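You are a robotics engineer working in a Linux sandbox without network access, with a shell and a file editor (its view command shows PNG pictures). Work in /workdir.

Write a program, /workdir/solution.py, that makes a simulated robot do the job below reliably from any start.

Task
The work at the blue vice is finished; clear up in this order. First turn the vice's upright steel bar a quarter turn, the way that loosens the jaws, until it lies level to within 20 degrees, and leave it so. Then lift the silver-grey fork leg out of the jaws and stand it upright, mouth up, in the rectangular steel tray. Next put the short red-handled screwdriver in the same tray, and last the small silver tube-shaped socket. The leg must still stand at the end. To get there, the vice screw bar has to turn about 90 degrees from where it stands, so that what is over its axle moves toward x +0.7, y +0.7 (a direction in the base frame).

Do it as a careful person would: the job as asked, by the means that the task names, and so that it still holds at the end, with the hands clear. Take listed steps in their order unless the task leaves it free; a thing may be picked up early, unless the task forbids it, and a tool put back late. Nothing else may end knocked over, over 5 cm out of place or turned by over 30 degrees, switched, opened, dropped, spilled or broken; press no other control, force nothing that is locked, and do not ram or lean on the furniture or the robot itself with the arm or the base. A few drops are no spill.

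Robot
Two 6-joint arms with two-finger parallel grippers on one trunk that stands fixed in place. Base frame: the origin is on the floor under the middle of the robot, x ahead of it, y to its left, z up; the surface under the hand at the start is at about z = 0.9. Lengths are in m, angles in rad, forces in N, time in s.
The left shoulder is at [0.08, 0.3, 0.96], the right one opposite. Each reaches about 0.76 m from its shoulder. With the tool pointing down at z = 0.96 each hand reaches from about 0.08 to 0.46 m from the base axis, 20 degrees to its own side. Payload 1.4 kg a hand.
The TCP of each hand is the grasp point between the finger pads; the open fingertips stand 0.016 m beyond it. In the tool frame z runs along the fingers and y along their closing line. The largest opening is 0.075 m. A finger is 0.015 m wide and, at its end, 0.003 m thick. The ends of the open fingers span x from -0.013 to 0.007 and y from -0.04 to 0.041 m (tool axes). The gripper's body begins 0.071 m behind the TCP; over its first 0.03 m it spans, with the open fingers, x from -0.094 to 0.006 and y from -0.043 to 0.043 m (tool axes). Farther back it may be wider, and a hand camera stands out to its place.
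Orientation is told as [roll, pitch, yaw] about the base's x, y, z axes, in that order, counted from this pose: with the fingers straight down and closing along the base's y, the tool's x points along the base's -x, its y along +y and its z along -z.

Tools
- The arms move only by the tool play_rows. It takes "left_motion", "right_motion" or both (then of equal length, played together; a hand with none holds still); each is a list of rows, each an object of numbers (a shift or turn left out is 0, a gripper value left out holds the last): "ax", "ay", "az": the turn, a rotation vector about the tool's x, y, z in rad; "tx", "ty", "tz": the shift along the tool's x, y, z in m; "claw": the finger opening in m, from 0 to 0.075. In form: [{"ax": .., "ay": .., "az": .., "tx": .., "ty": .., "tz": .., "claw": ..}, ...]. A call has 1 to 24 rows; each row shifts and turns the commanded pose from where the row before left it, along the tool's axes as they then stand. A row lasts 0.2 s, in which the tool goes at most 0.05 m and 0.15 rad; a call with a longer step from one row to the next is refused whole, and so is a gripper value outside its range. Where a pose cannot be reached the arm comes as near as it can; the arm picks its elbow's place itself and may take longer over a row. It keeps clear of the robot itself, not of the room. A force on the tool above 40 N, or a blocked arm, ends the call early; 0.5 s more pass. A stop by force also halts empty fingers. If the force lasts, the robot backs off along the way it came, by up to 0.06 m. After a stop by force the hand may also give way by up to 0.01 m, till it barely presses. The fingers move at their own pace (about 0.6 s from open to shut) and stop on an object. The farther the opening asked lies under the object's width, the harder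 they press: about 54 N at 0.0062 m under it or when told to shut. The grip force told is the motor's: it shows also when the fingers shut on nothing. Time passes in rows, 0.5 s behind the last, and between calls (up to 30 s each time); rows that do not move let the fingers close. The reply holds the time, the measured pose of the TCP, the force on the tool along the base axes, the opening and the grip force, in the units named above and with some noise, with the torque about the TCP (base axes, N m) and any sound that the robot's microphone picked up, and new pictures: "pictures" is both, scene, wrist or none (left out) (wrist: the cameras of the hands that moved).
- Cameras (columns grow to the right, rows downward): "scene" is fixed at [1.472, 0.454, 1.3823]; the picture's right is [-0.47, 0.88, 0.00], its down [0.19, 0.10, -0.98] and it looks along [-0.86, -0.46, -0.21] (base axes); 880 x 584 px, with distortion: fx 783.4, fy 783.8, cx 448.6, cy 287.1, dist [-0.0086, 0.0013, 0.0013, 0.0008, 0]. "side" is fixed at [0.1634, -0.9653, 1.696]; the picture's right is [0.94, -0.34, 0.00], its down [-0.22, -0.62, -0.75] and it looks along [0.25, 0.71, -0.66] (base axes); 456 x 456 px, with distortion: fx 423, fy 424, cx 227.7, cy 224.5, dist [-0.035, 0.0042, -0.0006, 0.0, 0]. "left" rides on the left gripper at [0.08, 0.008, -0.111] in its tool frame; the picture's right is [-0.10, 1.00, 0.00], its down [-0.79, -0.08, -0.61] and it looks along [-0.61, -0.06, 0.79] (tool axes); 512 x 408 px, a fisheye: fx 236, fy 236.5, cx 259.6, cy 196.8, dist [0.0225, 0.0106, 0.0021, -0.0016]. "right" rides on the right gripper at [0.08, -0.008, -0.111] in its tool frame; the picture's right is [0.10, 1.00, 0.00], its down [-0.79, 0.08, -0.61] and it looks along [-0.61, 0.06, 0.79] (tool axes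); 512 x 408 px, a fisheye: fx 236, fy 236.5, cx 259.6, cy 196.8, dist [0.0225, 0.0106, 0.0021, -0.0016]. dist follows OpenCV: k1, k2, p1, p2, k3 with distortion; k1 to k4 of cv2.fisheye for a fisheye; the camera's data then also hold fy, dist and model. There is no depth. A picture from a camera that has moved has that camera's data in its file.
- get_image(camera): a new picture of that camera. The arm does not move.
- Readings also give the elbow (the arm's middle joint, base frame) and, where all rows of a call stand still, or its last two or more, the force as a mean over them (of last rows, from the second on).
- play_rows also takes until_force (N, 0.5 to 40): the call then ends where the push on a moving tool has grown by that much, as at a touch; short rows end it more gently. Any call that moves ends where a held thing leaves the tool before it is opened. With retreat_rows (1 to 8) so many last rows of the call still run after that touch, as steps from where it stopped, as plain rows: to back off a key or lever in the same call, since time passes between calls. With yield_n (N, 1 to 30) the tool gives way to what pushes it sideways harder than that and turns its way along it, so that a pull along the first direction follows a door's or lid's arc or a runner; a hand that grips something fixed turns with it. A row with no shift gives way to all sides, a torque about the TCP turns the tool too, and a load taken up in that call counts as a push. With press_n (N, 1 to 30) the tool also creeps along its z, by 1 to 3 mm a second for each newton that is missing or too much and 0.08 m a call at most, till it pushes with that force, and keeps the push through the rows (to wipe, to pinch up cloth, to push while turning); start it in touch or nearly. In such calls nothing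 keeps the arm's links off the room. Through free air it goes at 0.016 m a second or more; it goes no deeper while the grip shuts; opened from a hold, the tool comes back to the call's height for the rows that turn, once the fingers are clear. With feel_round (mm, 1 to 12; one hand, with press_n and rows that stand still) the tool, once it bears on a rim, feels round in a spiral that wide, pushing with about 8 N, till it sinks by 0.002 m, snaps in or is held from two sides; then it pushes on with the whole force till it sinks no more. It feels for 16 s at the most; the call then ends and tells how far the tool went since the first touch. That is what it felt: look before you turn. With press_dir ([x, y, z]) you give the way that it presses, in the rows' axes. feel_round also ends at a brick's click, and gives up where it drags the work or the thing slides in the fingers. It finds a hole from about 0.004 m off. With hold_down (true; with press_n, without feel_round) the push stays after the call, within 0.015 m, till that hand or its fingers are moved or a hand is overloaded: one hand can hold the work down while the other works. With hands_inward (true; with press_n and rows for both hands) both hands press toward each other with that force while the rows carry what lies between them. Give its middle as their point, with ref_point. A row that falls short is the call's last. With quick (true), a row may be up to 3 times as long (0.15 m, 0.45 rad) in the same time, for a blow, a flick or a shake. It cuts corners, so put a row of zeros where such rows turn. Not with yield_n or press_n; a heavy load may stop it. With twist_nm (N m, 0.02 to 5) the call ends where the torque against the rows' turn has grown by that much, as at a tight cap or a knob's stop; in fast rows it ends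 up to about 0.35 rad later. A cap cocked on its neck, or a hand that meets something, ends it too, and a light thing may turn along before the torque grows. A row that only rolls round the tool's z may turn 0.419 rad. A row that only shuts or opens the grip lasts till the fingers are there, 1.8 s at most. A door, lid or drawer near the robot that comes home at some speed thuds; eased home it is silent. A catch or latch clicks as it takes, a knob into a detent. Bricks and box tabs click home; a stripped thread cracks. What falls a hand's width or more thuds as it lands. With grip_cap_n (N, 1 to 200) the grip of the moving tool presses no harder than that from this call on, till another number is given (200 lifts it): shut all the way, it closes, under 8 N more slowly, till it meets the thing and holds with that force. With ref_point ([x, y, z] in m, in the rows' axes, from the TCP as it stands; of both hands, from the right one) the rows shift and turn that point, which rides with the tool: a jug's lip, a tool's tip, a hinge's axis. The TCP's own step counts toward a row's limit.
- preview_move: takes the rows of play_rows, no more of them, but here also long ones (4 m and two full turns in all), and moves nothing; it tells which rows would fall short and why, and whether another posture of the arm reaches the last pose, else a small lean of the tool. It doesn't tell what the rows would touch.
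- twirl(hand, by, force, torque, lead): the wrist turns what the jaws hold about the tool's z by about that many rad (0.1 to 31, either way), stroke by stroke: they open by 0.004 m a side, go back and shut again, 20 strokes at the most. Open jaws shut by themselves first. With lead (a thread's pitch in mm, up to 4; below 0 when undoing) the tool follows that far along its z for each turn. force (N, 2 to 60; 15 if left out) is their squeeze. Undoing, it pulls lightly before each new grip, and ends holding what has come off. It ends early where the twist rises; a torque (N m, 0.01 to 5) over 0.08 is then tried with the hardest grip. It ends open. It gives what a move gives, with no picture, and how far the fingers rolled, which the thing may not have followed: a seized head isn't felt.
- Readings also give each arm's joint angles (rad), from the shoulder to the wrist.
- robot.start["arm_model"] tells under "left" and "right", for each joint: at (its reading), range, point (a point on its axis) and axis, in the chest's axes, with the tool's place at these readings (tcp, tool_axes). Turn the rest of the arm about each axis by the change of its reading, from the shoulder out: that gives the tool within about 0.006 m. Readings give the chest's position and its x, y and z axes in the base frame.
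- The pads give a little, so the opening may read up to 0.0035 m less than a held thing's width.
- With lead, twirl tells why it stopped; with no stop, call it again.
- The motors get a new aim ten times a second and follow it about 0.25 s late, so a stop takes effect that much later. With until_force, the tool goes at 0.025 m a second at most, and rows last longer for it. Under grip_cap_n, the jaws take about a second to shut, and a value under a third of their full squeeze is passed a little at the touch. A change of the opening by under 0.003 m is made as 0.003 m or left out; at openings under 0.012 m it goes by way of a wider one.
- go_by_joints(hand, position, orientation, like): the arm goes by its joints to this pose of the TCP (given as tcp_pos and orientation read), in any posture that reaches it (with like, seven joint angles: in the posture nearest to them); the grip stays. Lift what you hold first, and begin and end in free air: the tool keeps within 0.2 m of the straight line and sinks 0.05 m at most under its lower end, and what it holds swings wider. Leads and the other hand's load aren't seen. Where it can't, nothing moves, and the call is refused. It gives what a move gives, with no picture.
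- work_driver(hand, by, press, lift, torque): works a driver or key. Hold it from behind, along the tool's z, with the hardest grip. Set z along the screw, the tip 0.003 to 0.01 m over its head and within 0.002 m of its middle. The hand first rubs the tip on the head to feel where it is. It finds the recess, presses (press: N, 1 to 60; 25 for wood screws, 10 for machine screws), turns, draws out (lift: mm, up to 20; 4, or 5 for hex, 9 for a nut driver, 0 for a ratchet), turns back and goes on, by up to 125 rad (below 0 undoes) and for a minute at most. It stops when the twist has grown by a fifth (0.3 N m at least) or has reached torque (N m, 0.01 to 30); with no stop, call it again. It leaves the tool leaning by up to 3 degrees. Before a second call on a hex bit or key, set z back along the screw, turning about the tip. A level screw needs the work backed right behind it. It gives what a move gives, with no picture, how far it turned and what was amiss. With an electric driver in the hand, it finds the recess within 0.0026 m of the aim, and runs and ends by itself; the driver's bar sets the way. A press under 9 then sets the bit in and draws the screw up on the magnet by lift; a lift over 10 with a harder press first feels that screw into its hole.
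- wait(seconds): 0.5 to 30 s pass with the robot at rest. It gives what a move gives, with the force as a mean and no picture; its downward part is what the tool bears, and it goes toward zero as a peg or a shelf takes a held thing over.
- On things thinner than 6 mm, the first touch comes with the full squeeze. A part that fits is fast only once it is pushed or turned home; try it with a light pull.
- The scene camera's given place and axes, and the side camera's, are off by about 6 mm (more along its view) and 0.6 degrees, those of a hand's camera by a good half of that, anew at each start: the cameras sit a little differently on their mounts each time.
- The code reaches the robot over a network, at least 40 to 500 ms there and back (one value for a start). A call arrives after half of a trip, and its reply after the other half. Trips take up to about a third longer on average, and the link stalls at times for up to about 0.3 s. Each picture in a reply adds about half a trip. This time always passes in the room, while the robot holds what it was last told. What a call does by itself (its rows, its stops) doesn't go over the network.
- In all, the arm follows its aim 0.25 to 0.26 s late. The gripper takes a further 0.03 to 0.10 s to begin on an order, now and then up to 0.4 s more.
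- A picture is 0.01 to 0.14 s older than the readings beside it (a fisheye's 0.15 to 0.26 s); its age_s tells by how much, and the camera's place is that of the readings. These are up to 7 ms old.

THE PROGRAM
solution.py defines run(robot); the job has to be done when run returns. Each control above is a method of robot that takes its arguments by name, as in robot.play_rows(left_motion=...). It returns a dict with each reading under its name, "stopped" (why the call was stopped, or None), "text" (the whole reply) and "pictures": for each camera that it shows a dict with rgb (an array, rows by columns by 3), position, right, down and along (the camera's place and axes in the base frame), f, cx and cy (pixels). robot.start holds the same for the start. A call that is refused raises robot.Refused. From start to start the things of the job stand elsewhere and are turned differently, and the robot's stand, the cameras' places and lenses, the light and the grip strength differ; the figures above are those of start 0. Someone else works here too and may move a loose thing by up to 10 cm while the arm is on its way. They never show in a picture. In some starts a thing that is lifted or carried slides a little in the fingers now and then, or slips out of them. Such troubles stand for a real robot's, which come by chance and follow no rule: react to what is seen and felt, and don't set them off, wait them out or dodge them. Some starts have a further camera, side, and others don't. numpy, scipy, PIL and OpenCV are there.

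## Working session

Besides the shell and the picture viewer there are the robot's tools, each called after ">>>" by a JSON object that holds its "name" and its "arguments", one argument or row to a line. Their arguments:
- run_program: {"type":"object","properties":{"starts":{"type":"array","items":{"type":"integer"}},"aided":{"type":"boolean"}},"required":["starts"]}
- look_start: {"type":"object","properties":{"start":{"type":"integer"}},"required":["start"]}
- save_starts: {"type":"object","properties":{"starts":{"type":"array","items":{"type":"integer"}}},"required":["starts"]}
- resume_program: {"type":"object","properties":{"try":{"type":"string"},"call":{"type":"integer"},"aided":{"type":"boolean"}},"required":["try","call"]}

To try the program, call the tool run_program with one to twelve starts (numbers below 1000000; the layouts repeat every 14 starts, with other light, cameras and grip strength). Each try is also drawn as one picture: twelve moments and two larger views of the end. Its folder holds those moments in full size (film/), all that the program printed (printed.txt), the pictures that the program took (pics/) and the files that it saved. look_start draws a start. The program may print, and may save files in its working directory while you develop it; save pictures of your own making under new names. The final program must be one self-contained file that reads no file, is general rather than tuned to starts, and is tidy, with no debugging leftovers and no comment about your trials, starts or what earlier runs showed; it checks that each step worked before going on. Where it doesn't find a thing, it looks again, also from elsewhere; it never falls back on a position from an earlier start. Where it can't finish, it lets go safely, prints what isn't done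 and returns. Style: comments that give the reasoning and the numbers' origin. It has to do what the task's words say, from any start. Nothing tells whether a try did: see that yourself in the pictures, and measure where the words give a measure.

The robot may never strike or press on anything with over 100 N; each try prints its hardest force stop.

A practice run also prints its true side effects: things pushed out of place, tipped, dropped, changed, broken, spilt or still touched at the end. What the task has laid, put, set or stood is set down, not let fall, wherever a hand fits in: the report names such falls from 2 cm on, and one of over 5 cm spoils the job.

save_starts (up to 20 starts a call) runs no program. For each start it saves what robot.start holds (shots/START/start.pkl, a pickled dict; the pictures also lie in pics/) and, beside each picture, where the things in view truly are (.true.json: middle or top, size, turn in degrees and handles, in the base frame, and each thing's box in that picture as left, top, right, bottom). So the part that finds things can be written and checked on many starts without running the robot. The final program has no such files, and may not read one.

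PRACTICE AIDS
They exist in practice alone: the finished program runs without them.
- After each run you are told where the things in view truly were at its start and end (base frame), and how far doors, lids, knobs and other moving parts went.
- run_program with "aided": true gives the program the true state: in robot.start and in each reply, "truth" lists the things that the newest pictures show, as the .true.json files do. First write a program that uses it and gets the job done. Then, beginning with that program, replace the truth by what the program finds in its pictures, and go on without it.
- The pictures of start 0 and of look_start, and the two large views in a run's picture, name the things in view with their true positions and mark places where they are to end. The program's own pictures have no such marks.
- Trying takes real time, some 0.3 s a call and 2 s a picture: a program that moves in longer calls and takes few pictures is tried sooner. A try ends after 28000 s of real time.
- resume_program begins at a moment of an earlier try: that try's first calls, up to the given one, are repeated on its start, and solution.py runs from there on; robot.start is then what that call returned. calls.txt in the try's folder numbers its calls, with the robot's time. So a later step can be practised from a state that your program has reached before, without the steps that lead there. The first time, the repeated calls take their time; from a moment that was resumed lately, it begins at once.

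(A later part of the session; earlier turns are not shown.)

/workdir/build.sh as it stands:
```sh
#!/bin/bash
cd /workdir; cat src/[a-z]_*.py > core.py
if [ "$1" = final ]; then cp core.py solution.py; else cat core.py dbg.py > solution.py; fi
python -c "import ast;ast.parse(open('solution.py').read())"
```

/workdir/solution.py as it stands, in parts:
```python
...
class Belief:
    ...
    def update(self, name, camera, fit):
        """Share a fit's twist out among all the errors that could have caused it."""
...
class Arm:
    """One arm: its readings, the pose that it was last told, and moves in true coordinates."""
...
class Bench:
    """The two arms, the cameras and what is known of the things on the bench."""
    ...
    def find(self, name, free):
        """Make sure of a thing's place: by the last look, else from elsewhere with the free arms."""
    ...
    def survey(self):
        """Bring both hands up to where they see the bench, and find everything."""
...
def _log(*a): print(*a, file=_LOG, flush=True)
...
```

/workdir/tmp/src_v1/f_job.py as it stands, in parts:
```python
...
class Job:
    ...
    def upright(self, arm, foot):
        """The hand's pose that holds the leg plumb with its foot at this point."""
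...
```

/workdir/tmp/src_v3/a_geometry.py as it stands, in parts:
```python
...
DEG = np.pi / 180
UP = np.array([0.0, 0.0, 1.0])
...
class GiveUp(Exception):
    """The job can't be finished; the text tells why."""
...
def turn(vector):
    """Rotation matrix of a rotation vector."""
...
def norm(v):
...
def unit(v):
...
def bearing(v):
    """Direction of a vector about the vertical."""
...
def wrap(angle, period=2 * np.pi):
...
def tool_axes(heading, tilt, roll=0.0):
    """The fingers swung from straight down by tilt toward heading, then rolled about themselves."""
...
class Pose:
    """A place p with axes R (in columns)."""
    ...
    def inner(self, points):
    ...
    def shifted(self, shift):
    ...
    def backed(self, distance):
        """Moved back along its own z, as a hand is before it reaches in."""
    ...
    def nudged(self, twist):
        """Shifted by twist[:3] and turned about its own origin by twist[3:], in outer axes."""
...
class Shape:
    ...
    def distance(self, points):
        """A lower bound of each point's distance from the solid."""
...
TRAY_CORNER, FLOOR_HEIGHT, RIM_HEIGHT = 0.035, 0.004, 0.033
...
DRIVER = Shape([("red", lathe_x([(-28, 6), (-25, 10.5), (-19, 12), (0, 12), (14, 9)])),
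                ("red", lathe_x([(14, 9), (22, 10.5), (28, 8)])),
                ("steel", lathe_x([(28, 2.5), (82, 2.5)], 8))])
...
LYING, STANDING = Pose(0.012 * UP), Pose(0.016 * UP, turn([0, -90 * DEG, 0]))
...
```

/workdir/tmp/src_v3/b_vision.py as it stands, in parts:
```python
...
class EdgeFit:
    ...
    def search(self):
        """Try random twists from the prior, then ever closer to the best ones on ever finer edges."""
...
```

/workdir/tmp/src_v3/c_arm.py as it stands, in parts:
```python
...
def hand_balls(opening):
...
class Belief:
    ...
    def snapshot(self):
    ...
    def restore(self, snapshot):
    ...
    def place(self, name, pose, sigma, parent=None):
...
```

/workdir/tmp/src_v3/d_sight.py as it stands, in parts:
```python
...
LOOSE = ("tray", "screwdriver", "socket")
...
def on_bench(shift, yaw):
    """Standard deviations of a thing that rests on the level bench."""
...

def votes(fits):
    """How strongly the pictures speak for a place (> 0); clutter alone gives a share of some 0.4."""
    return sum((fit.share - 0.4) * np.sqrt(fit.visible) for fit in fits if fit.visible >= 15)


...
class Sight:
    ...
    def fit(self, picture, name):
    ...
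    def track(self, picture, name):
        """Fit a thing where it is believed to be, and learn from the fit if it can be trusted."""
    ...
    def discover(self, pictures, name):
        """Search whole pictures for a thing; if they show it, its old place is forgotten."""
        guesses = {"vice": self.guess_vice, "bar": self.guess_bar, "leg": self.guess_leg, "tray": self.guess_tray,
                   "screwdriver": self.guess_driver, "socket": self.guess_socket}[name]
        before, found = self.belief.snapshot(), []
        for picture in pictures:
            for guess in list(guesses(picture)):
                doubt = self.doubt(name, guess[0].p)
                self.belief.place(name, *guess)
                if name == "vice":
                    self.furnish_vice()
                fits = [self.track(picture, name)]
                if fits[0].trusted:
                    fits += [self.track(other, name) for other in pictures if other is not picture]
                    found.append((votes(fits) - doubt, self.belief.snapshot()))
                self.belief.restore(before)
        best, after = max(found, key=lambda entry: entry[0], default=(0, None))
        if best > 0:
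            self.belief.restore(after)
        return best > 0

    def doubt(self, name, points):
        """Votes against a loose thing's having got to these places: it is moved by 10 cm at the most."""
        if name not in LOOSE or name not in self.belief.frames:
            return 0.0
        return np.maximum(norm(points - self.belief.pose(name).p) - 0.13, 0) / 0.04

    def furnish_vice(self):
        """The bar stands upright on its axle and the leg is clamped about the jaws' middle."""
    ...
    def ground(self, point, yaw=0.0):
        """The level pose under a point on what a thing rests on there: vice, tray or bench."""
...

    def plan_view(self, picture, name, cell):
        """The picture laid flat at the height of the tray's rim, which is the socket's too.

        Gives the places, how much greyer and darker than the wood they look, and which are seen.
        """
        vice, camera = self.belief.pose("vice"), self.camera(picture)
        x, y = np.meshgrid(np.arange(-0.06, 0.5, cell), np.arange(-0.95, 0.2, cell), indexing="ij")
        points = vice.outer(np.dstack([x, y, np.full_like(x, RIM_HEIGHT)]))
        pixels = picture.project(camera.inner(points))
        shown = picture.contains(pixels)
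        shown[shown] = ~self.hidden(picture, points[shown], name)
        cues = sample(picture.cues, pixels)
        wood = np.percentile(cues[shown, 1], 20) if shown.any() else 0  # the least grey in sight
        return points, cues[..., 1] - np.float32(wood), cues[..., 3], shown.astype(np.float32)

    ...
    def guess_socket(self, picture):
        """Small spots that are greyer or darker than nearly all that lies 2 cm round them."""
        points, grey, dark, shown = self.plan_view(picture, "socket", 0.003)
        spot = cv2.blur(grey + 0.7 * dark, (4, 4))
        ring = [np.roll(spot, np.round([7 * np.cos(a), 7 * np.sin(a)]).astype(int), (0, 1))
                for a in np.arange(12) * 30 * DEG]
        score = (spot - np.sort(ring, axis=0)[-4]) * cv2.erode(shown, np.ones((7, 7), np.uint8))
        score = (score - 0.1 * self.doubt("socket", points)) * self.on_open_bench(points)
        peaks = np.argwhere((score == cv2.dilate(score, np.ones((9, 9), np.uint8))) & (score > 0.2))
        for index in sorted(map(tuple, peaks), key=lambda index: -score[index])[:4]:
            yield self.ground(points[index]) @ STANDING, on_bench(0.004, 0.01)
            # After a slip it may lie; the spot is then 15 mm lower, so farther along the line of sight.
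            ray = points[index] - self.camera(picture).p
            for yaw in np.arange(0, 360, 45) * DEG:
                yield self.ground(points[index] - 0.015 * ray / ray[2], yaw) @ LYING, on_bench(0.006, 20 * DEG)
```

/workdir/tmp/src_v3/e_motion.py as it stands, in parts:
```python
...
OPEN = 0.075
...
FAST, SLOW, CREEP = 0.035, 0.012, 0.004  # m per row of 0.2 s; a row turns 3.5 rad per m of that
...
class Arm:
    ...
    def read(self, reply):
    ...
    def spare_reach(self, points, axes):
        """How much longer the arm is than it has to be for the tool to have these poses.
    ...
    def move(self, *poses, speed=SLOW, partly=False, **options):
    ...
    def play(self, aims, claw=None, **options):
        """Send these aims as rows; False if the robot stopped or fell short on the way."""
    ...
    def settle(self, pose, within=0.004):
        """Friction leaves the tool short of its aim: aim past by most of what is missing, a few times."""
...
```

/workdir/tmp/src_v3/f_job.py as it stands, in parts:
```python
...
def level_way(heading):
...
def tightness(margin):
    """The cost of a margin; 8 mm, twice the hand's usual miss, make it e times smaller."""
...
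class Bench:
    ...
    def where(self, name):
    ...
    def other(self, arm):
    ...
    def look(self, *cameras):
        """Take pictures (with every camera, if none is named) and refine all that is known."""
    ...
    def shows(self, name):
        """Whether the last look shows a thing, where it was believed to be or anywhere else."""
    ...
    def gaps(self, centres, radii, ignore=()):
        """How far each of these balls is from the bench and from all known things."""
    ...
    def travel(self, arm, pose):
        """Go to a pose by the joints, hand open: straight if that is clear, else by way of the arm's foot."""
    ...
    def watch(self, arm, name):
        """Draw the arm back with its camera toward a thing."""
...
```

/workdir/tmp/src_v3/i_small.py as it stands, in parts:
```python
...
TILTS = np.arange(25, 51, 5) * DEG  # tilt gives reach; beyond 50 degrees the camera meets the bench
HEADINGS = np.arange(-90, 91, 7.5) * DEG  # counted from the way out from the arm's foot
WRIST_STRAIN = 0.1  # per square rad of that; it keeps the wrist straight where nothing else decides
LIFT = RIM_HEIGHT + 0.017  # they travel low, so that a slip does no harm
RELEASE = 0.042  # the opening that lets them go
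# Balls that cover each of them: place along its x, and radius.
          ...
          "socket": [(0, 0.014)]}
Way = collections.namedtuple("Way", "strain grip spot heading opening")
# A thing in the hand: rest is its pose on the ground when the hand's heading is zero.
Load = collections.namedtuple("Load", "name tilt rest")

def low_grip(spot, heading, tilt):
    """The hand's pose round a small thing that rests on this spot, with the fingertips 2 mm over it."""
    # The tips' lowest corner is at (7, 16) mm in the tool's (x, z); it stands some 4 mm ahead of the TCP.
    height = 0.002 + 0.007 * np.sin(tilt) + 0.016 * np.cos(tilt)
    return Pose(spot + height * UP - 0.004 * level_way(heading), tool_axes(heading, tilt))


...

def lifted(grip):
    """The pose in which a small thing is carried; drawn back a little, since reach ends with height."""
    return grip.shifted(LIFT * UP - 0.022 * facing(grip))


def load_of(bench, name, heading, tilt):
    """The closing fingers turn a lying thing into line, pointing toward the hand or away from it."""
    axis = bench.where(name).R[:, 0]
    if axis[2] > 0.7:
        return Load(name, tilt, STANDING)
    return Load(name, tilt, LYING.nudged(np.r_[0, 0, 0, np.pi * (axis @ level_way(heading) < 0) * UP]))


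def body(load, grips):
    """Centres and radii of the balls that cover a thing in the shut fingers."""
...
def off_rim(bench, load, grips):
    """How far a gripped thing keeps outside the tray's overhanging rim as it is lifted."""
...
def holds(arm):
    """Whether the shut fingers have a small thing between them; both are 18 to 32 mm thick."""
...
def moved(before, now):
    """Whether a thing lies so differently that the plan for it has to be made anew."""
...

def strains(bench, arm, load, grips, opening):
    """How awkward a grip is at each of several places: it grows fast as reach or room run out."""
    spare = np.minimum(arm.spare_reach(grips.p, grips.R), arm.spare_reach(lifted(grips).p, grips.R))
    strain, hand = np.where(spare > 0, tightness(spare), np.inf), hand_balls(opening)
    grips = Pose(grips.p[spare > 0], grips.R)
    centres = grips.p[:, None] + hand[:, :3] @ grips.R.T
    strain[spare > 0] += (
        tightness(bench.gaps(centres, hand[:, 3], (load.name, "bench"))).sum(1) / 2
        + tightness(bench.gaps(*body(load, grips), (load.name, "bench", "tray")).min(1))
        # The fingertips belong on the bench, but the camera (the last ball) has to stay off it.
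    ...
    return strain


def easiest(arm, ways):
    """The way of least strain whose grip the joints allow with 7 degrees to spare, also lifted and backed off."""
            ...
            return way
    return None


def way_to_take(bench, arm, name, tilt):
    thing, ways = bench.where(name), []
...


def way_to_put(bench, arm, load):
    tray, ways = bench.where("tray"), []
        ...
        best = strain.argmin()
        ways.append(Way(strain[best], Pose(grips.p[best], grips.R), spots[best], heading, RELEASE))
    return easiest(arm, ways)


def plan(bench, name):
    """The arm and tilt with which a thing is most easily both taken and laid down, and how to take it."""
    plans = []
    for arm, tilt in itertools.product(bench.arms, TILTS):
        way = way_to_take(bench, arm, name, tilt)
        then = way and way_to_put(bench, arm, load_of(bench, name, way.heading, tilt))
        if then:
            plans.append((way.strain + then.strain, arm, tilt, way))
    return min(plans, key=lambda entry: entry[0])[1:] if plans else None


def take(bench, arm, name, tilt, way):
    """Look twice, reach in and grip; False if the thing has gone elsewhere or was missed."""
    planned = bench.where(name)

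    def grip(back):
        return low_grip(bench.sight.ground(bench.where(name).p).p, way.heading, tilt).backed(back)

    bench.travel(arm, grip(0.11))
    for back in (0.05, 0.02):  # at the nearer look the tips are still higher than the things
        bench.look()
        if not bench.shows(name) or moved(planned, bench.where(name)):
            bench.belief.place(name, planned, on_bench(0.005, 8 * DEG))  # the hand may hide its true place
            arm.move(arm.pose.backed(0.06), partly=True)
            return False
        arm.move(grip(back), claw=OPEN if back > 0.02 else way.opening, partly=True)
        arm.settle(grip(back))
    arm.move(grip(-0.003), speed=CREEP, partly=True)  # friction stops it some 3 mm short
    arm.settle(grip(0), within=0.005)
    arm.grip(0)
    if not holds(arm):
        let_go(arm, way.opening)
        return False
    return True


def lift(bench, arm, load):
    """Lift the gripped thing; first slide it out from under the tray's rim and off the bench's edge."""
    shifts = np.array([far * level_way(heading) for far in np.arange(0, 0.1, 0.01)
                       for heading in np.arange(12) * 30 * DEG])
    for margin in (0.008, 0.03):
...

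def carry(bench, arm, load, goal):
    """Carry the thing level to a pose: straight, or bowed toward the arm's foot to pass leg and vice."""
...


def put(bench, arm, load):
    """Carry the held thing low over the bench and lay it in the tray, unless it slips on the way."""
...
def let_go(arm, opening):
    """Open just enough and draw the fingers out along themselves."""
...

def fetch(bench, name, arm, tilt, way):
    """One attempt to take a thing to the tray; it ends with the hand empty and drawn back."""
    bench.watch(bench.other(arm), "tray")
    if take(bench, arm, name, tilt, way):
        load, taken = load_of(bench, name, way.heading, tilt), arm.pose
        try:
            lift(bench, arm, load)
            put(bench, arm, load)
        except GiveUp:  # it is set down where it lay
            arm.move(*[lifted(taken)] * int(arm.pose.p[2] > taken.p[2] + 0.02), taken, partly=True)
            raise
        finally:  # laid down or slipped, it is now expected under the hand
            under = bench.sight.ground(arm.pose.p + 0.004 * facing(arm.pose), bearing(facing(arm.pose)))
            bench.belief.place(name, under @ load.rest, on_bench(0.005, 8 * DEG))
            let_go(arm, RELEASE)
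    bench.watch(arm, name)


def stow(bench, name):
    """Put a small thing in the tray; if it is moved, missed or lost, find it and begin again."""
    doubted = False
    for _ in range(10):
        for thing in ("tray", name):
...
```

View /workdir/tmp/m.jpg

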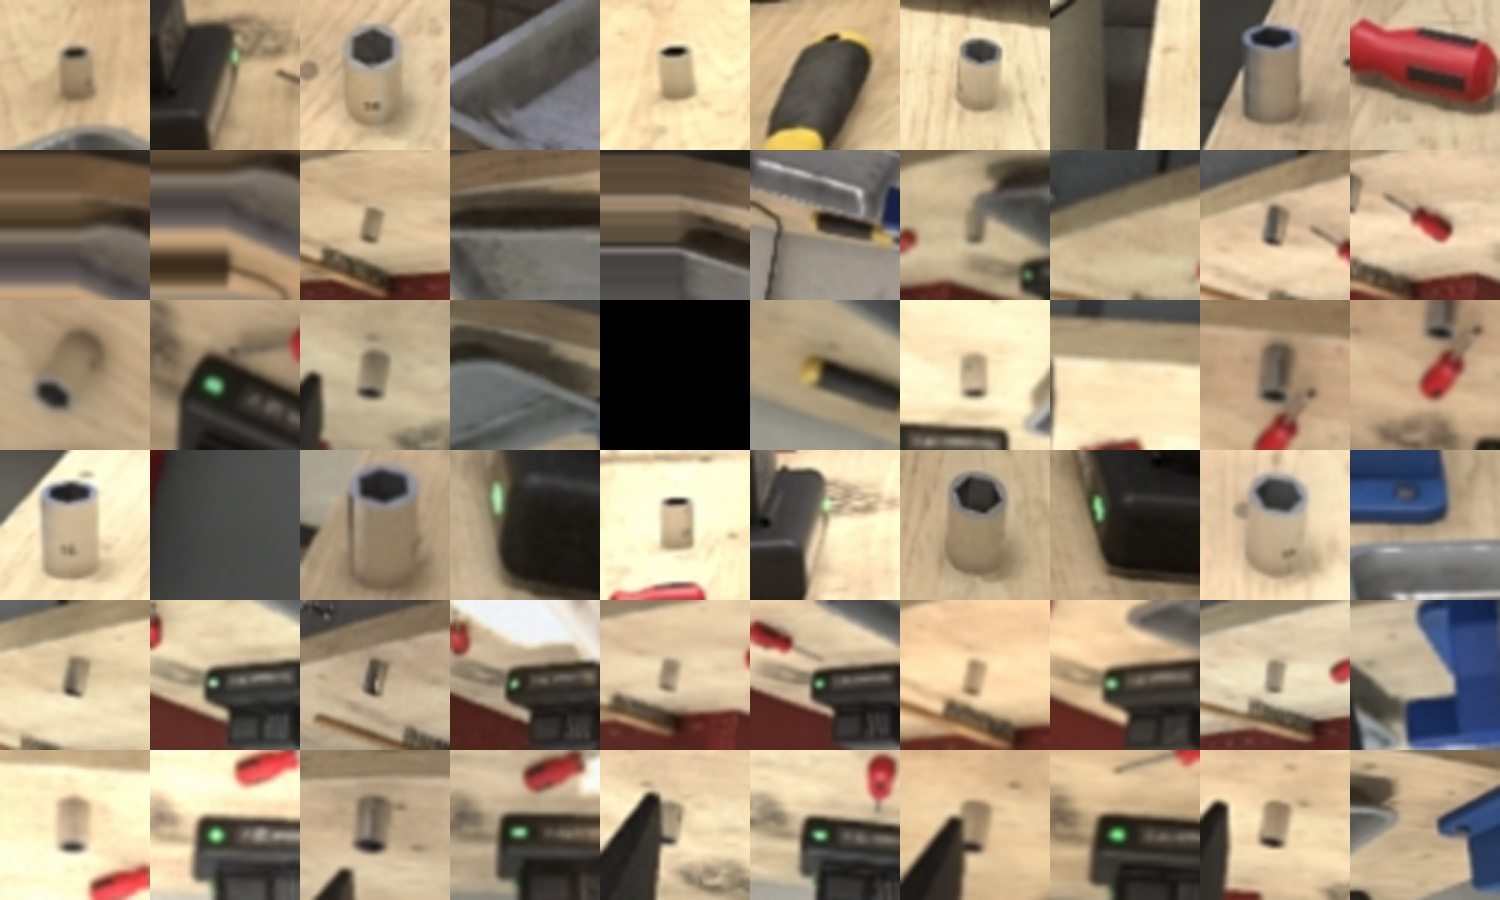

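```bash
cd /workdir && cat > t25.py <<'E'
import glob,re,sys
for d in sorted(sum((glob.glob('runs/%s*'%a) for a in sys.argv[1:]),[])):
    L=open(d+'/dbg.txt').read().split('\n'); i=max(k for k,l in enumerate(L) if 'grip<let_go' in l); o=''; tr=[re.search(r'socket (\(.*?\))',l)[1] for l in L if 'TRUTH' in l and 'socket' in l]
    for l in L[i:]:
        if l.strip().startswith('look'):
            m=re.search(r'sock(\*? [\d.]+/\d+)',l); o+=' %s%s'%(l.split()[1][:2],m[1]) if m else ''
        if 'EST' in l: o+=' |'
        if 'discover' in l and 'bar' not in l.split()[1]: o+=' D(%s %s)'%(l.split()[1],'True' in l)
    print(d[5:],o,re.search(r'sock (\(.*?\) \w+)',L[-2])[1],tr[-1:] )
E
python t25.py 018 014_start1
```

```text
014_start1  sc 0.68/63 le* 0.49/43 ri 0.56/117 | sc 0.68/63 si* 0.38/37 le 0.51/43 ri 0.53/43 | (626,4,919) y37 ['(628, 6, 920, 155.0, 0)']
014_start10  sc 0.68/88 si* 0.47/19 le* 0.35/55 ri* 0.48/118 | sc 0.74/87 si* 0.39/41 le* 0.29/55 ri* 0.38/50 | (518,63,920) y10 ['(514, 66, 920, -70.0, 0)']
014_start11  sc 0.73/64 si 0.61/51 le 0.55/49 ri* 0.45/119 | sc 0.78/64 si 0.55/51 le 0.51/49 ri* 0.44/45 | (570,75,920) y34 ['(568, 81, 920, -152.0, 0)']
014_start13  sc 0.54/67 le* 0.49/43 ri* 0.25/102 | sc 0.58/67 si 0.50/44 le* 0.47/43 ri* 0.45/42 | (642,11,920) y38 ['(637, 16, 920, -163.0, 0)']
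014_start14  (454,-407,920) y ['(450, -384, 971, -136.0, 1)']
014_start15  sc 0.51/70 le* 0.44/43 ri 0.51/115 | sc 0.51/70 si 0.56/41 le* 0.42/43 ri* 0.45/42 | (633,1,920) y36 ['(629, 4, 920, 155.0, 0)']
014_start16  sc* 0.59/29 le* 0.55/33 ri 0.69/125 | sc* 0.36/55 si 0.72/40 le* 0.55/33 ri 0.52/62 | (501,-321,920) y22 ['(496, -322, 920, 162.0, 0)']
014_start17  si 0.54/46 le 0.55/42 ri 0.67/120 | si 0.51/47 le* 0.45/42 ri* 0.43/44 | (652,-51,920) y40 ['(647, -47, 920, 66.0, 0)']
014_start18  sc 0.79/71 si 0.52/48 le* 0.39/41 ri 0.53/116 | sc 0.79/71 si* 0.46/48 le* 0.37/41 ri* 0.48/44 | (637,-9,920) y41 ['(635, -6, 920, -45.0, 0)']
014_start19  sc 0.96/69 si 0.66/44 le 0.74/53 ri 0.51/122 | sc 0.86/70 si 0.59/44 le 0.77/53 ri* 0.27/45 | (530,62,920) y32 ['(532, 65, 920, -157.0, 0)']
018_start28  sc 0.69/65 le* 0.30/33 ri 0.52/66 | sc 0.68/65 le* 0.36/33 ri 0.54/67 | (479,-355,920) up ['(477, -352, 920, -61.0, 0)']
018_start29  sc 0.72/67 le* 0.43/42 ri* 0.48/44 | sc 0.72/67 le 0.52/42 ri 0.57/44 | (628,-2,920) up ['(625, 4, 920, 156.0, 0)']
018_start30  sc 0.68/81 le 0.67/33 ri 0.58/62 | sc 0.64/81 le 0.70/33 ri 0.53/62 | (498,-323,920) up ['(497, -322, 920, 165.0, 0)']
018_start31  sc 0.71/66 le* 0.54/35 ri* 0.47/40 | sc 0.75/65 le* 0.49/35 ri* 0.40/40 | (698,-114,920) up ['(703, -113, 920, 50.0, 0)']
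018_start33  sc 0.78/69 le 0.70/56 ri 0.54/46 | sc 0.80/70 le 0.60/55 ri 0.54/46 | (529,63,920) up ['(528, 60, 920, -155.0, 0)']
018_start34  sc 0.73/96 le 0.74/34 ri 0.60/58 | sc 0.71/97 le 0.65/34 ri 0.83/152 | sc 0.73/97 le* 0.89/18 ri 0.88/194 | D(screwdriver False) sc 0.73/97 le 0.65/34 ri 0.64/59 | D(screwdriver False) sc 0.73/96 le 0.76/34 ri 0.62/58 | D(screwdriver True) sc 0.73/96 le 0.65/34 ri 0.67/58 | D(screwdriver True) (539,-277,916) up ['(540, -272, 916, 105.0, 0)']
018_start35  sc 0.54/74 le* 0.48/44 ri* 0.34/44 | sc 0.56/75 le* 0.45/44 ri* 0.32/44 | (621,5,920) up ['(625, 3, 920, -137.0, 0)']
018_start36  sc 0.73/45 le* 0.43/47 ri* 0.35/43 | sc 0.76/45 le* 0.47/47 ri* 0.26/43 | (595,45,920) up ['(596, 47, 920, -39.0, 0)']
018_start39  sc 0.75/59 le 0.65/51 ri 0.53/45 | sc 0.76/59 le 0.55/51 ri 0.56/45 | (570,70,920) up ['(565, 78, 920, -155.0, 0)']
018_start40  sc 0.71/69 le* 0.32/37 ri* 0.33/45 | sc 0.70/69 le* 0.43/37 ri* 0.36/45 | (658,-83,920) up ['(654, -83, 920, 112.0, 0)']
```

```bash
cd /workdir && python - <<'E'
def sub(f,a,b,n=1):
    s=open(f).read(); assert s.count(a)==n,(f,a,s.count(a)); open(f,'w').write(s.replace(a,b))
f='src/d_sight.py'
sub(f,'''    """How strongly the pictures speak for a place (> 0); clutter alone gives a share of some 0.4."""
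    return sum((fit.share - 0.4) * np.sqrt(fit.visible) for fit in fits if fit.visible >= 15)''',
'''    """How strongly the pictures speak for a place (> 0); a clear view gives some 3 votes.

    Clutter alone gives a share of 0.4.  Furniture may block a view, so none counts much against.
    """
    return sum(max((fit.share - 0.4) * np.sqrt(fit.visible), -1.5) for fit in fits if fit.visible >= 15)''')
sub(f,'''                doubt = self.doubt(name, guess[0].p)
                self.belief.place(name, *guess)
                if name == "vice":
                    self.furnish_vice()
                fits = [self.track(picture, name)]
                if fits[0].trusted:
                    fits += [self.track(other, name) for other in pictures if other is not picture]
                    found.append((votes(fits) - doubt, self.belief.snapshot()))
                self.belief.restore(before)
''','''                self.belief.place(name, *guess)
                if name == "vice":
                    self.furnish_vice()
                fits = [self.track(picture, name)]
                fits += [self.track(other, name) for other in pictures if other is not picture and fits[0].trusted]
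                pose, after = self.belief.pose(name), self.belief.snapshot()
                self.belief.restore(before)
                if fits[0].trusted:
                    found.append((votes(fits) - self.doubt(name, pose), after))
''')
sub(f,'''    def doubt(self, name, points):
        """Votes against a loose thing's having got to these places: it is moved by 10 cm at the most."""
        if name not in LOOSE or name not in self.belief.frames:
            return 0.0
        return np.maximum(norm(points - self.belief.pose(name).p) - 0.13, 0) / 0.04
''','''    def too_far(self, name, points):
        """Votes against a loose thing's having got to these places: it is moved by 10 cm at the most."""
        if name not in LOOSE or name not in self.belief.frames:
            return 0.0
        return np.maximum(norm(points - self.belief.pose(name).p) - 0.13, 0) / 0.04

    def doubt(self, name, pose):
        """Votes against a pose.  A lying socket has few marks: handles and corners look like one."""
        doubt = self.too_far(name, pose.p)
        if name == "socket" and not stands(pose):
            doubt += 1 if name in self.belief.frames else 4  # it is apt to lie only after a slip
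        if name == "socket" and "screwdriver" in self.belief.frames:  # the two can't share a place
            doubt += 9 * (DRIVER.distance(self.belief.pose("screwdriver").inner(pose.p)) < 0.006)
        return doubt
''')
sub(f,'self.doubt("socket", points)','self.too_far("socket", points)')
sub(f,'''def votes(fits):''','''def stands(pose):
    """Whether a small thing's axis is upright."""
    return pose.R[2, 0] > 0.7


def votes(fits):''')

f='src/f_job.py'
f='src/i_small.py'
sub(f,'''LIFT = RIM_HEIGHT + 0.017  # they travel low, so that a slip does no harm
''','''BANKS = np.array([0, 15, 30]) * DEG  # at 30 degrees the pads still reach 5 mm past a thing's middle
# They travel 17 mm over the rim and no higher, so that a slip lets them fall less than 5 cm.
LIFT = RIM_HEIGHT + 0.017 - FLOOR_HEIGHT
SLIDES = np.array([far * level_way(heading) for far in np.arange(0, 0.13, 0.01) for heading in np.arange(12) * 30 * DEG])
''')
sub(f,'"strain grip spot heading opening")','"strain grip spot heading bank opening")')
s=open(f).read()
a=s.index('def low_grip'); b=s.index('def lifted')
s=s[:a]+'''def low_grip(spot, heading, tilt, bank=0.0):
    """The hand's pose round a small thing that rests on this spot, with the fingertips 2 mm over it.

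    A bank swings the hand to its right, round the thing's middle, and so brings the wrist that way.
    """
    # The tips' lowest corner is at (7, 15, 16) mm in the tool's frame, some 4 mm ahead of the TCP.
    rise = (0.007 * np.sin(tilt) + 0.016 * np.cos(tilt)
            + (0.002 - LYING.p[2] + 0.015 * np.sin(abs(bank))) / np.cos(bank))
    swing = turn(bank * level_way(heading))
    return Pose(spot + LYING.p + rise * swing[:, 2] - 0.004 * level_way(heading), swing @ tool_axes(heading, tilt))


def facing(grip):
    """The level way along the pads."""
    return unit(np.cross(grip.R[:, 1], UP))


'''+s[b:]
a=s.index('def strains'); b=s.index('def easiest')
s=s[:a]+'''def crowding(bench, load, grips, opening):
    """How near the hand and the thing in it come to other things, at each of several places."""
    hand = hand_balls(opening)
    centres = grips.p[:, None] + hand[:, :3] @ grips.R.T
    return (tightness(bench.gaps(centres, hand[:, 3], (load.name, "bench"))).sum(1) / 2
            + tightness(bench.gaps(*body(load, grips), (load.name, "bench", "tray")).min(1))
            # The fingertips belong on the bench, but the camera (the last ball) has to stay off it.
            + tightness(bench.gaps(centres[:, -1], hand[-1, 3], (load.name,))))


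def strains(bench, arm, load, grips, opening):
    """How awkward a grip is at each of several places: it grows fast as reach or room run out."""
    spare = np.minimum(arm.spare_reach(grips.p, grips.R), arm.spare_reach(lifted(grips).p, grips.R))
    strain = np.where(spare > 0, tightness(spare), np.inf)
    strain[spare > 0] += crowding(bench, load, Pose(grips.p[spare > 0], grips.R), opening)
    return strain


'''+s[b:]
a=s.index('def way_to_take'); b=s.index('def way_to_put')
s=s[:a]+'''def way_to_take(bench, arm, name, tilt, bank):
    thing, ways = bench.where(name), []
    spot = bench.sight.ground(thing.p).p
    for offset in HEADINGS:
        heading, inward = bearing(spot - arm.foot) + offset, -bank * np.sign(offset)
        load, grip = load_of(bench, name, heading, tilt), low_grip(spot, heading, tilt, inward)
        skew = bank if stands(thing) else abs(wrap(thing.yaw - heading, np.pi))
        if skew < 45 * DEG:  # else the fingers wouldn't turn it into line
            # Both things are 24 mm thick, a tilted finger is 25 mm long there, and 12 mm a side are spare.
            opening = min(0.024 / np.cos(skew) + 0.025 * np.tan(skew) + 0.024, OPEN)
            grip = grip.shifted((opening - 0.024) / 2 * np.sin(abs(inward)) * UP)  # the open lower finger's room
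            strain = (strains(bench, arm, load, Pose([grip.p], grip.R), opening)[0]
                      + tightness(0.06 * (48 * DEG - skew)) + WRIST_STRAIN * offset ** 2
                      + tightness(off_rim(bench, load, grip) + 0.008))  # a little way under the rim is no touch
            ways.append(Way(strain, grip, spot, heading, inward, opening))
    return easiest(arm, ways)


'''+s[b:]
s=s.replace('spots[best], heading, RELEASE))','spots[best], heading, 0.0, RELEASE))')
a=s.index('def plan'); b=s.index('def carry')
s=s[:a]+'''def plan(bench, name):
    """The arm and tilt with which a thing is most easily both taken and laid down, and how to take it.

    The hand is banked only if the thing is out of reach otherwise; that gains 3 to 7 cm.
    """
    for bank in BANKS:
        plans = []
        for arm, tilt in itertools.product(bench.arms, TILTS):
            way = way_to_take(bench, arm, name, tilt, bank)
            then = way and way_to_put(bench, arm, load_of(bench, name, way.heading, tilt))
            if then:
                plans.append((way.strain + then.strain, arm, tilt, way))
        if plans:
            return min(plans, key=lambda entry: entry[0])[1:]
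    return None


def take(bench, arm, name, way):
    """Look twice, reach in and grip; False if the thing has gone elsewhere or was missed."""
    planned = bench.where(name)

    def grip(back):
        return way.grip.shifted(bench.sight.ground(bench.where(name).p).p - way.spot).backed(back)

    bench.travel(arm, grip(0.11))
    for back in (0.05, 0.02):  # at the nearer look the tips are still higher than the things
        bench.look()
        if not bench.shows(name) or moved(planned, bench.where(name)):
            bench.belief.place(name, planned, on_bench(0.005, 8 * DEG))  # the hand may hide its true place
            arm.move(arm.pose.backed(0.06), partly=True)
            return False
        arm.move(grip(back), claw=OPEN if back > 0.02 else way.opening, partly=True)
        arm.settle(grip(back))
    arm.move(grip(-0.003), speed=CREEP, partly=True)  # friction stops it some 3 mm short
    arm.settle(grip(0), within=0.005)
    if way.bank:  # the lower finger rises as it closes, so the hand sinks to keep it on the bench
        arm.play([arm.aim.shifted(-way.opening / 2 * np.sin(abs(way.bank)) * UP)], claw=0)
    arm.grip(0)
    if not holds(arm):
        let_go(arm, way.opening)
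        return False
    return True


def slide(bench, arm, load, start, margin):
    """Slide the gripped thing the shortest way to where it is in reach and this far off the tray's rim."""
    halfway, ends = start.shifted(SLIDES / 2), start.shifted(SLIDES)
    free = ((off_rim(bench, load, ends) > margin)
            & (off_rim(bench, load, halfway) > min(off_rim(bench, load, start), margin) - 0.003))
    # Should it slip as it is lifted, it is to land a hand's width from the bench's edge.
    near_edge = np.maximum(0.08 - bench.where("vice").inner(lifted(ends).p)[:, 0], 0)
    strain = strains(bench, arm, load, ends, arm.opening) + crowding(bench, load, halfway, arm.opening)
    shift = SLIDES[np.where(free, norm(SLIDES) + 2 * near_edge + margin * strain, np.inf).argmin()]
    if shift.any():
        start = start.shifted(shift + FLOOR_HEIGHT * UP)
        arm.move(start, speed=CREEP, partly=True)
        arm.settle(start, within=0.006)
    return start


def lift(bench, arm, load):
    """Lift the gripped thing; if it doesn't come, it is caught under the tray's rim and has to slide farther."""
    height = lifted(arm.pose).p[2] + FLOOR_HEIGHT
    for margin in (0.008, 0.03):
        start = slide(bench, arm, load, arm.pose, margin)
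        top = Pose([*lifted(start).p[:2], height], start.R)
        arm.move(top.shifted(0.007 * UP), partly=True)  # friction and sag keep it 7 to 16 mm low
        if not holds(arm):
            return
        if arm.pose.p[2] > height - 0.016:
            arm.settle(top, within=0.006)
            return
        arm.move(start)
    raise GiveUp(f"the {load.name} is caught under something")


'''+s[b:]
a=s.index('def fetch'); b=s.index('def stow')
s=s[:a]+'''def fetch(bench, name, arm, tilt, way):
    """One attempt to take a thing to the tray; it ends with the hand empty and drawn back."""
    bench.watch(bench.other(arm), "tray")
    if take(bench, arm, name, way):
        load, taken = load_of(bench, name, way.heading, tilt), arm.pose
        try:
            if way.bank:  # such a grip is too shallow to lift with: it only draws the thing nearer
                slide(bench, arm, load, low_grip(way.spot, way.heading, tilt), 0.03)
            else:
                lift(bench, arm, load)
                put(bench, arm, load)
        except GiveUp:  # it is set down where it lay
            arm.move(*[lifted(taken)] * int(arm.pose.p[2] > taken.p[2] + 0.02), taken, partly=True)
            raise
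        finally:  # laid down or slipped, it is now expected under the hand
            under = bench.sight.ground(arm.pose.p + 0.004 * facing(arm.pose), bearing(facing(arm.pose)))
            bench.belief.place(name, under @ load.rest, on_bench(0.005, 8 * DEG))
            let_go(arm, RELEASE)
    bench.watch(arm, name)


'''+s[b:]
s=s.replace('''    axis = bench.where(name).R[:, 0]
    if axis[2] > 0.7:
        return Load(name, tilt, STANDING)
    return Load(name, tilt, LYING.nudged(np.r_[0, 0, 0, np.pi * (axis @ level_way(heading) < 0) * UP]))''','''    if stands(bench.where(name)):
        return Load(name, tilt, STANDING)
    toward = np.cos(bench.where(name).yaw - heading) < 0
    return Load(name, tilt, LYING.nudged(np.r_[0, 0, 0, np.pi * toward * UP]))''')
open(f,'w').write(s)
E
./build.sh; sed -i 's/if plan(job,name) is None: bad+=1; o.append(.*/P=plan(job,name)\n        if P is None or P[2].bank: bad+=P is None; o.append("%.0f\/%.0f"%rad(p)+(":X" if P is None else ":b%.0f,o%.0f,t%.0f"%(P[2].bank\/DEG,wrap(P[2].heading-bearing(p.p-R.foot))\/DEG,P[1]\/DEG)))/' t18.py;  python t18.py 0 screwdriver 15 & python t18.py 0 socket 15 > tmp/o.txt; wait; cat tmp/o.txt
```

```text
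0 base 442/-48 
1 base 599/-24 684/-15:b30,o-30,t50 689/-49:b30,o-30,t50 688/5:b-30,o30,t50
2 base 345/28 
3 base 628/-60 685/-75:b30,o-45,t50 693/-84:b30,o-45,t50 692/-45:b30,o-30,t50 703/-44:b30,o-38,t50 680/-43:b30,o-30,t50 721/-43:X 625/-89:b15,o-45,t45
4 base 481/-45 
5 base 571/166 
6 base 587/129 647/99:b15,o-45,t50 667/118:b15,o-30,t50
7 base 606/134 686/127:b30,o-38,t50 690/140:b30,o-30,t50
8 base 630/1 689/12:b-30,o30,t50 677/18:b-15,o15,t50 703/-19:b30,o-30,t50
9 base 550/27 
10 base 561/-44 
11 base 511/-57 
12 base 615/107 674/124:b15,o-22,t50 674/82:b-30,o45,t50 639/96:b15,o-45,t50 651/94:b15,o-45,t50 689/88:b-30,o45,t50 705/120:X 684/106:b30,o-38,t50 711/81:X 642/104:b15,o-45,t50
13 base 583/31 
3 210
0 base 342/-53 
1 base 566/126 
2 base 407/145 
3 base 611/20 684/22:b30,o-22,t50 696/25:b30,o-30,t50 690/21:b30,o-22,t50
4 base 503/-105 
5 base 458/174 
6 base 481/102 
7 base 476/-176 
8 base 628/-50 678/-47:b-15,o15,t50 673/-53:b-15,o15,t50
9 base 425/-60 
10 base 472/-82 
11 base 526/-179 
12 base 598/120 693/123:b-30,o30,t50
13 base 495/156 
0 210
```

```bash
cd /workdir && cat > exp_bank.py <<'E'

# experiment: pretend a shorter reach, so that the banked grip is needed
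_D = [0.0]; _sr = Arm.spare_reach; _wp = way_to_put
Arm.spare_reach = lambda s, p, a: _sr(s, p, a) - _D[0]
def way_to_put(*a):
    d = _D[0]; _D[0] = 0
    try: return _wp(*a)
    finally: _D[0] = d
def _run(robot):
    bench = Bench(robot); bench.survey(); arm = bench.arms[1]
    for name in ('screwdriver', 'socket'):
        best = None
        for _D[0] in np.arange(0, .3, .008):
            w = way_to_take(bench, arm, name, 50 * DEG, 30 * DEG)
            if w: best = _D[0], w
        _D[0], w = best; t = bench.where(name)
        _log('   PLAN', name, 'd%.3f head %.0f off %.0f bank %.0f skew %.0f open %.0f' % (_D[0], w.heading / DEG, (w.heading - bearing(t.p - arm.foot)) / DEG, w.bank / DEG, wrap(t.yaw - w.heading, np.pi) / DEG, w.opening * 1000))
        _lg = let_go
        def lg(arm, o): bench.look('right'); _lg(arm, o)
        _sl = slide
        def sl(*a): bench.look('right', 'side' if 'side' in bench.sight.fixed else 'scene'); return _sl(*a)
        globals().update(slide=sl)
        fetch(bench, name, arm, 50 * DEG, w); _D[0] = 0
        globals().update(slide=_sl)
        bench.look(); bench.find(name, bench.arms)
E
./build.sh && cat exp_bank.py >> solution.py
```

```text
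(no output)
```

>>> {"name": "run_program", "arguments": {
  "starts": [12,3,7,8],
  "aided": true
}}

```text
start 12: the program ran to its end; ended at 129 s after 65 calls; force stops 0; side effects: none; picture: runs/019_start12/film.png
truly, at the start (base frame, m): vice screw bar middle [0.439, 0.27, 0.946], turned to 2250.0 degrees (shut 0.0, open 200.0); fork leg middle [0.531, 0.27, 1.124], turned 0.0 degrees; small steel tray top [0.701, -0.038, 0.904], turned 6.0 degrees; red screwdriver middle [0.667, -0.275, 0.912], turned 107.0 degrees; small steel tray middle [0.701, -0.038, 0.916], turned 6.0 degrees; 16 mm socket middle [0.649, -0.403, 0.916], turned 110.0 degrees; vice jaw middle [0.514, 0.27, 0.97], slid to 0.0375 (shut 0.0, open 0.08); new oil seal middle [0.22, 0.63, 0.755], turned 0.0 degrees; oil bottle cap middle [0.51, 0.68, 0.935], turned -20.0 degrees; fork oil bottle middle [0.51, 0.68, 0.845], turned -20.0 degrees
truly, at the end (base frame, m): vice screw bar middle [0.439, 0.27, 0.946], turned to 2250.0 degrees (shut 0.0, open 200.0); fork leg middle [0.531, 0.27, 1.124], turned 0.0 degrees; small steel tray top [0.701, -0.038, 0.904], turned 6.0 degrees; red screwdriver middle [0.674, -0.275, 0.911], turned 140.0 degrees; small steel tray middle [0.701, -0.038, 0.916], turned 6.0 degrees; 16 mm socket middle [0.608, -0.337, 0.916], turned 114.0 degrees; vice jaw middle [0.514, 0.27, 0.97], slid to 0.0375 (shut 0.0, open 0.08)
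truly, parts that move: vice screw bar turns from 0 (shut) to 200 (open) degrees: 2250 at the start, 2250 to 2250 on the way, 2250 at the end; vice jaw slides from 0 (shut) to 80 (open) mm: 37.5 at the start, 37.5 to 37.5 on the way, 37.5 at the end; spare battery release key turns from 0 (shut) to 12 (open) degrees: -0 at the start, -0 to -0 on the way, -0 at the end; left workbench drawer slides from 0 (shut) to 415 (open) mm: 0 at the start, 0 to 0 on the way, 0 at the end; right workbench drawer slides from 0 (shut) to 415 (open) mm: 0 at the start, 0 to 0 on the way, 0 at the end

start 3: the program ran to its end; ended at 130 s after 73 calls; force stops 0; side effects: none; picture: runs/019_start3/film.png
truly, at the start (base frame, m): vice screw bar middle [0.439, 0.22, 0.946], turned to 2250.0 degrees (shut 0.0, open 200.0); fork leg middle [0.531, 0.22, 1.124], turned 0.0 degrees; small steel tray top [0.683, -0.034, 0.904], turned 172.0 degrees; red screwdriver middle [0.694, -0.403, 0.912], turned -67.0 degrees; small steel tray middle [0.683, -0.034, 0.916], turned 172.0 degrees; 16 mm socket middle [0.668, -0.238, 0.916], turned 26.0 degrees; vice jaw middle [0.514, 0.22, 0.97], slid to 0.0375 (shut 0.0, open 0.08); new oil seal middle [0.22, 0.58, 0.755], turned 0.0 degrees; new oil seal middle [0.17, 0.58, 0.755], turned 0.0 degrees; dust seal middle [0.225, 0.64, 0.756], turned 0.0 degrees; dust seal middle [0.17, 0.64, 0.756], turned 0.0 degrees; oil bottle cap middle [0.51, 0.63, 0.935], turned -20.0 degrees; fork oil bottle middle [0.51, 0.63, 0.845], turned -20.0 degrees; fork cap bolt middle [0.22, 0.695, 0.761], turned 0.0 degrees; left workbench drawer middle [0.745, -0.071, 0.778], slid to 0.0 (shut 0.0, open 0.415); fork cap bolt middle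 [0.17, 0.695, 0.761], turned 0.0 degrees
truly, at the end (base frame, m): vice screw bar middle [0.439, 0.22, 0.946], turned to 2250.0 degrees (shut 0.0, open 200.0); fork leg middle [0.531, 0.22, 1.124], turned 0.0 degrees; small steel tray top [0.683, -0.034, 0.904], turned 172.0 degrees; red screwdriver middle [0.644, -0.4, 0.911], turned -41.0 degrees; small steel tray middle [0.683, -0.034, 0.916], turned 172.0 degrees; 16 mm socket middle [0.619, -0.267, 0.916], turned 27.0 degrees; vice jaw middle [0.514, 0.22, 0.97], slid to 0.0375 (shut 0.0, open 0.08)
truly, parts that move: vice screw bar turns from 0 (shut) to 200 (open) degrees: 2250 at the start, 2250 to 2250 on the way, 2250 at the end; vice jaw slides from 0 (shut) to 80 (open) mm: 37.5 at the start, 37.5 to 37.5 on the way, 37.5 at the end; left workbench drawer slides from 0 (shut) to 415 (open) mm: 0 at the start, 0 to 0 on the way, 0 at the end; right workbench drawer slides from 0 (shut) to 415 (open) mm: 0 at the start, 0 to 0 on the way, 0 at the end; spare battery release key turns from 0 (shut) to 12 (open) degrees: -0 at the start, -0 to -0 on the way, -0 at the end

start 7: the program ran to its end; ended at 102 s after 51 calls; force stops 0; side effects: none; picture: runs/019_start7/film.png
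truly, at the start (base frame, m): vice screw bar middle [0.389, 0.27, 0.946], turned to 2250.0 degrees (shut 0.0, open 200.0); fork leg middle [0.481, 0.27, 1.124], turned 0.0 degrees; small steel tray top [0.624, 0.043, 0.904], turned 73.0 degrees; red screwdriver middle [0.642, -0.218, 0.912], turned 140.0 degrees; small steel tray middle [0.624, 0.043, 0.916], turned 73.0 degrees; 16 mm socket middle [0.525, -0.402, 0.916], turned 172.0 degrees; vice jaw middle [0.464, 0.27, 0.97], slid to 0.0375 (shut 0.0, open 0.08); oil bottle cap middle [0.46, 0.68, 0.935], turned -20.0 degrees; fork oil bottle middle [0.46, 0.68, 0.845], turned -20.0 degrees; new oil seal middle [0.17, 0.63, 0.755], turned 0.0 degrees; open grease tub middle [0.58, 0.68, 0.768], turned 0.0 degrees; new oil seal middle [0.12, 0.63, 0.755], turned 0.0 degrees; dust seal middle [0.175, 0.69, 0.756], turned 0.0 degrees; dust seal middle [0.12, 0.69, 0.756], turned 0.0 degrees; fork cap bolt middle [0.17, 0.745, 0.761], turned 0.0 degrees; left workbench drawer middle [0.695, -0.021, 0.778], slid to 0.0 (shut 0.0, open 0.415)
truly, at the end (base frame, m): vice screw bar middle [0.389, 0.27, 0.946], turned to 2250.0 degrees (shut 0.0, open 200.0); fork leg middle [0.481, 0.27, 1.124], turned 0.0 degrees; small steel tray top [0.624, 0.043, 0.904], turned 73.0 degrees; red screwdriver middle [0.651, -0.239, 0.911], turned -167.0 degrees; small steel tray middle [0.624, 0.043, 0.916], turned 73.0 degrees; 16 mm socket middle [0.558, -0.459, 0.916], turned 168.0 degrees; vice jaw middle [0.464, 0.27, 0.97], slid to 0.0375 (shut 0.0, open 0.08)
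truly, parts that move: vice screw bar turns from 0 (shut) to 200 (open) degrees: 2250 at the start, 2250 to 2250 on the way, 2250 at the end; vice jaw slides from 0 (shut) to 80 (open) mm: 37.5 at the start, 37.5 to 37.5 on the way, 37.5 at the end; left workbench drawer slides from 0 (shut) to 415 (open) mm: 0 at the start, 0 to 0 on the way, 0 at the end; spare battery release key turns from 0 (shut) to 12 (open) degrees: -0 at the start, -0 to -0 on the way, -0 at the end; right workbench drawer slides from 0 (shut) to 415 (open) mm: 0 at the start, 0 to 0 on the way, 0 at the end

start 8: the program ran to its end; ended at 120 s after 66 calls; force stops 1, the hardest at 40 N; side effects: none; picture: runs/019_start8/film.png
truly, at the start (base frame, m): vice screw bar middle [0.439, 0.22, 0.946], turned to 2250.0 degrees (shut 0.0, open 200.0); fork leg middle [0.531, 0.22, 1.124], turned 0.0 degrees; small steel tray top [0.683, 0.017, 0.904], turned -86.0 degrees; red screwdriver middle [0.716, -0.257, 0.912], turned 5.0 degrees; small steel tray middle [0.683, 0.017, 0.916], turned -86.0 degrees; 16 mm socket middle [0.677, -0.415, 0.916], turned -61.0 degrees; vice jaw middle [0.514, 0.22, 0.97], slid to 0.0375 (shut 0.0, open 0.08); new oil seal middle [0.22, 0.58, 0.755], turned 0.0 degrees; new oil seal middle [0.17, 0.58, 0.755], turned 0.0 degrees; dust seal middle [0.225, 0.64, 0.756], turned 0.0 degrees; dust seal middle [0.17, 0.64, 0.756], turned 0.0 degrees; oil bottle cap middle [0.51, 0.63, 0.935], turned -20.0 degrees; fork oil bottle middle [0.51, 0.63, 0.845], turned -20.0 degrees; fork cap bolt middle [0.22, 0.695, 0.761], turned 0.0 degrees; left workbench drawer middle [0.745, -0.071, 0.778], slid to 0.0 (shut 0.0, open 0.415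); fork cap bolt middle [0.17, 0.695, 0.761], turned 0.0 degrees
truly, at the end (base frame, m): vice screw bar middle [0.439, 0.22, 0.946], turned to 2250.0 degrees (shut 0.0, open 200.0); fork leg middle [0.531, 0.22, 1.124], turned 0.0 degrees; small steel tray top [0.683, 0.017, 0.904], turned -86.0 degrees; red screwdriver middle [0.718, -0.266, 0.911], turned 19.0 degrees; small steel tray middle [0.683, 0.017, 0.916], turned -86.0 degrees; 16 mm socket middle [0.637, -0.345, 0.916], turned -67.0 degrees; vice jaw middle [0.514, 0.22, 0.97], slid to 0.0375 (shut 0.0, open 0.08)
truly, parts that move: vice screw bar turns from 0 (shut) to 200 (open) degrees: 2250 at the start, 2250 to 2250 on the way, 2250 at the end; vice jaw slides from 0 (shut) to 80 (open) mm: 37.5 at the start, 37.5 to 37.5 on the way, 37.5 at the end; left workbench drawer slides from 0 (shut) to 415 (open) mm: 0 at the start, 0 to 0 on the way, 0 at the end; spare battery release key turns from 0 (shut) to 12 (open) degrees: -0 at the start, -0 to -0 on the way, -0 at the end; right workbench drawer slides from 0 (shut) to 415 (open) mm: 0 at the start, 0 to 0 on the way, 0 at the end
```

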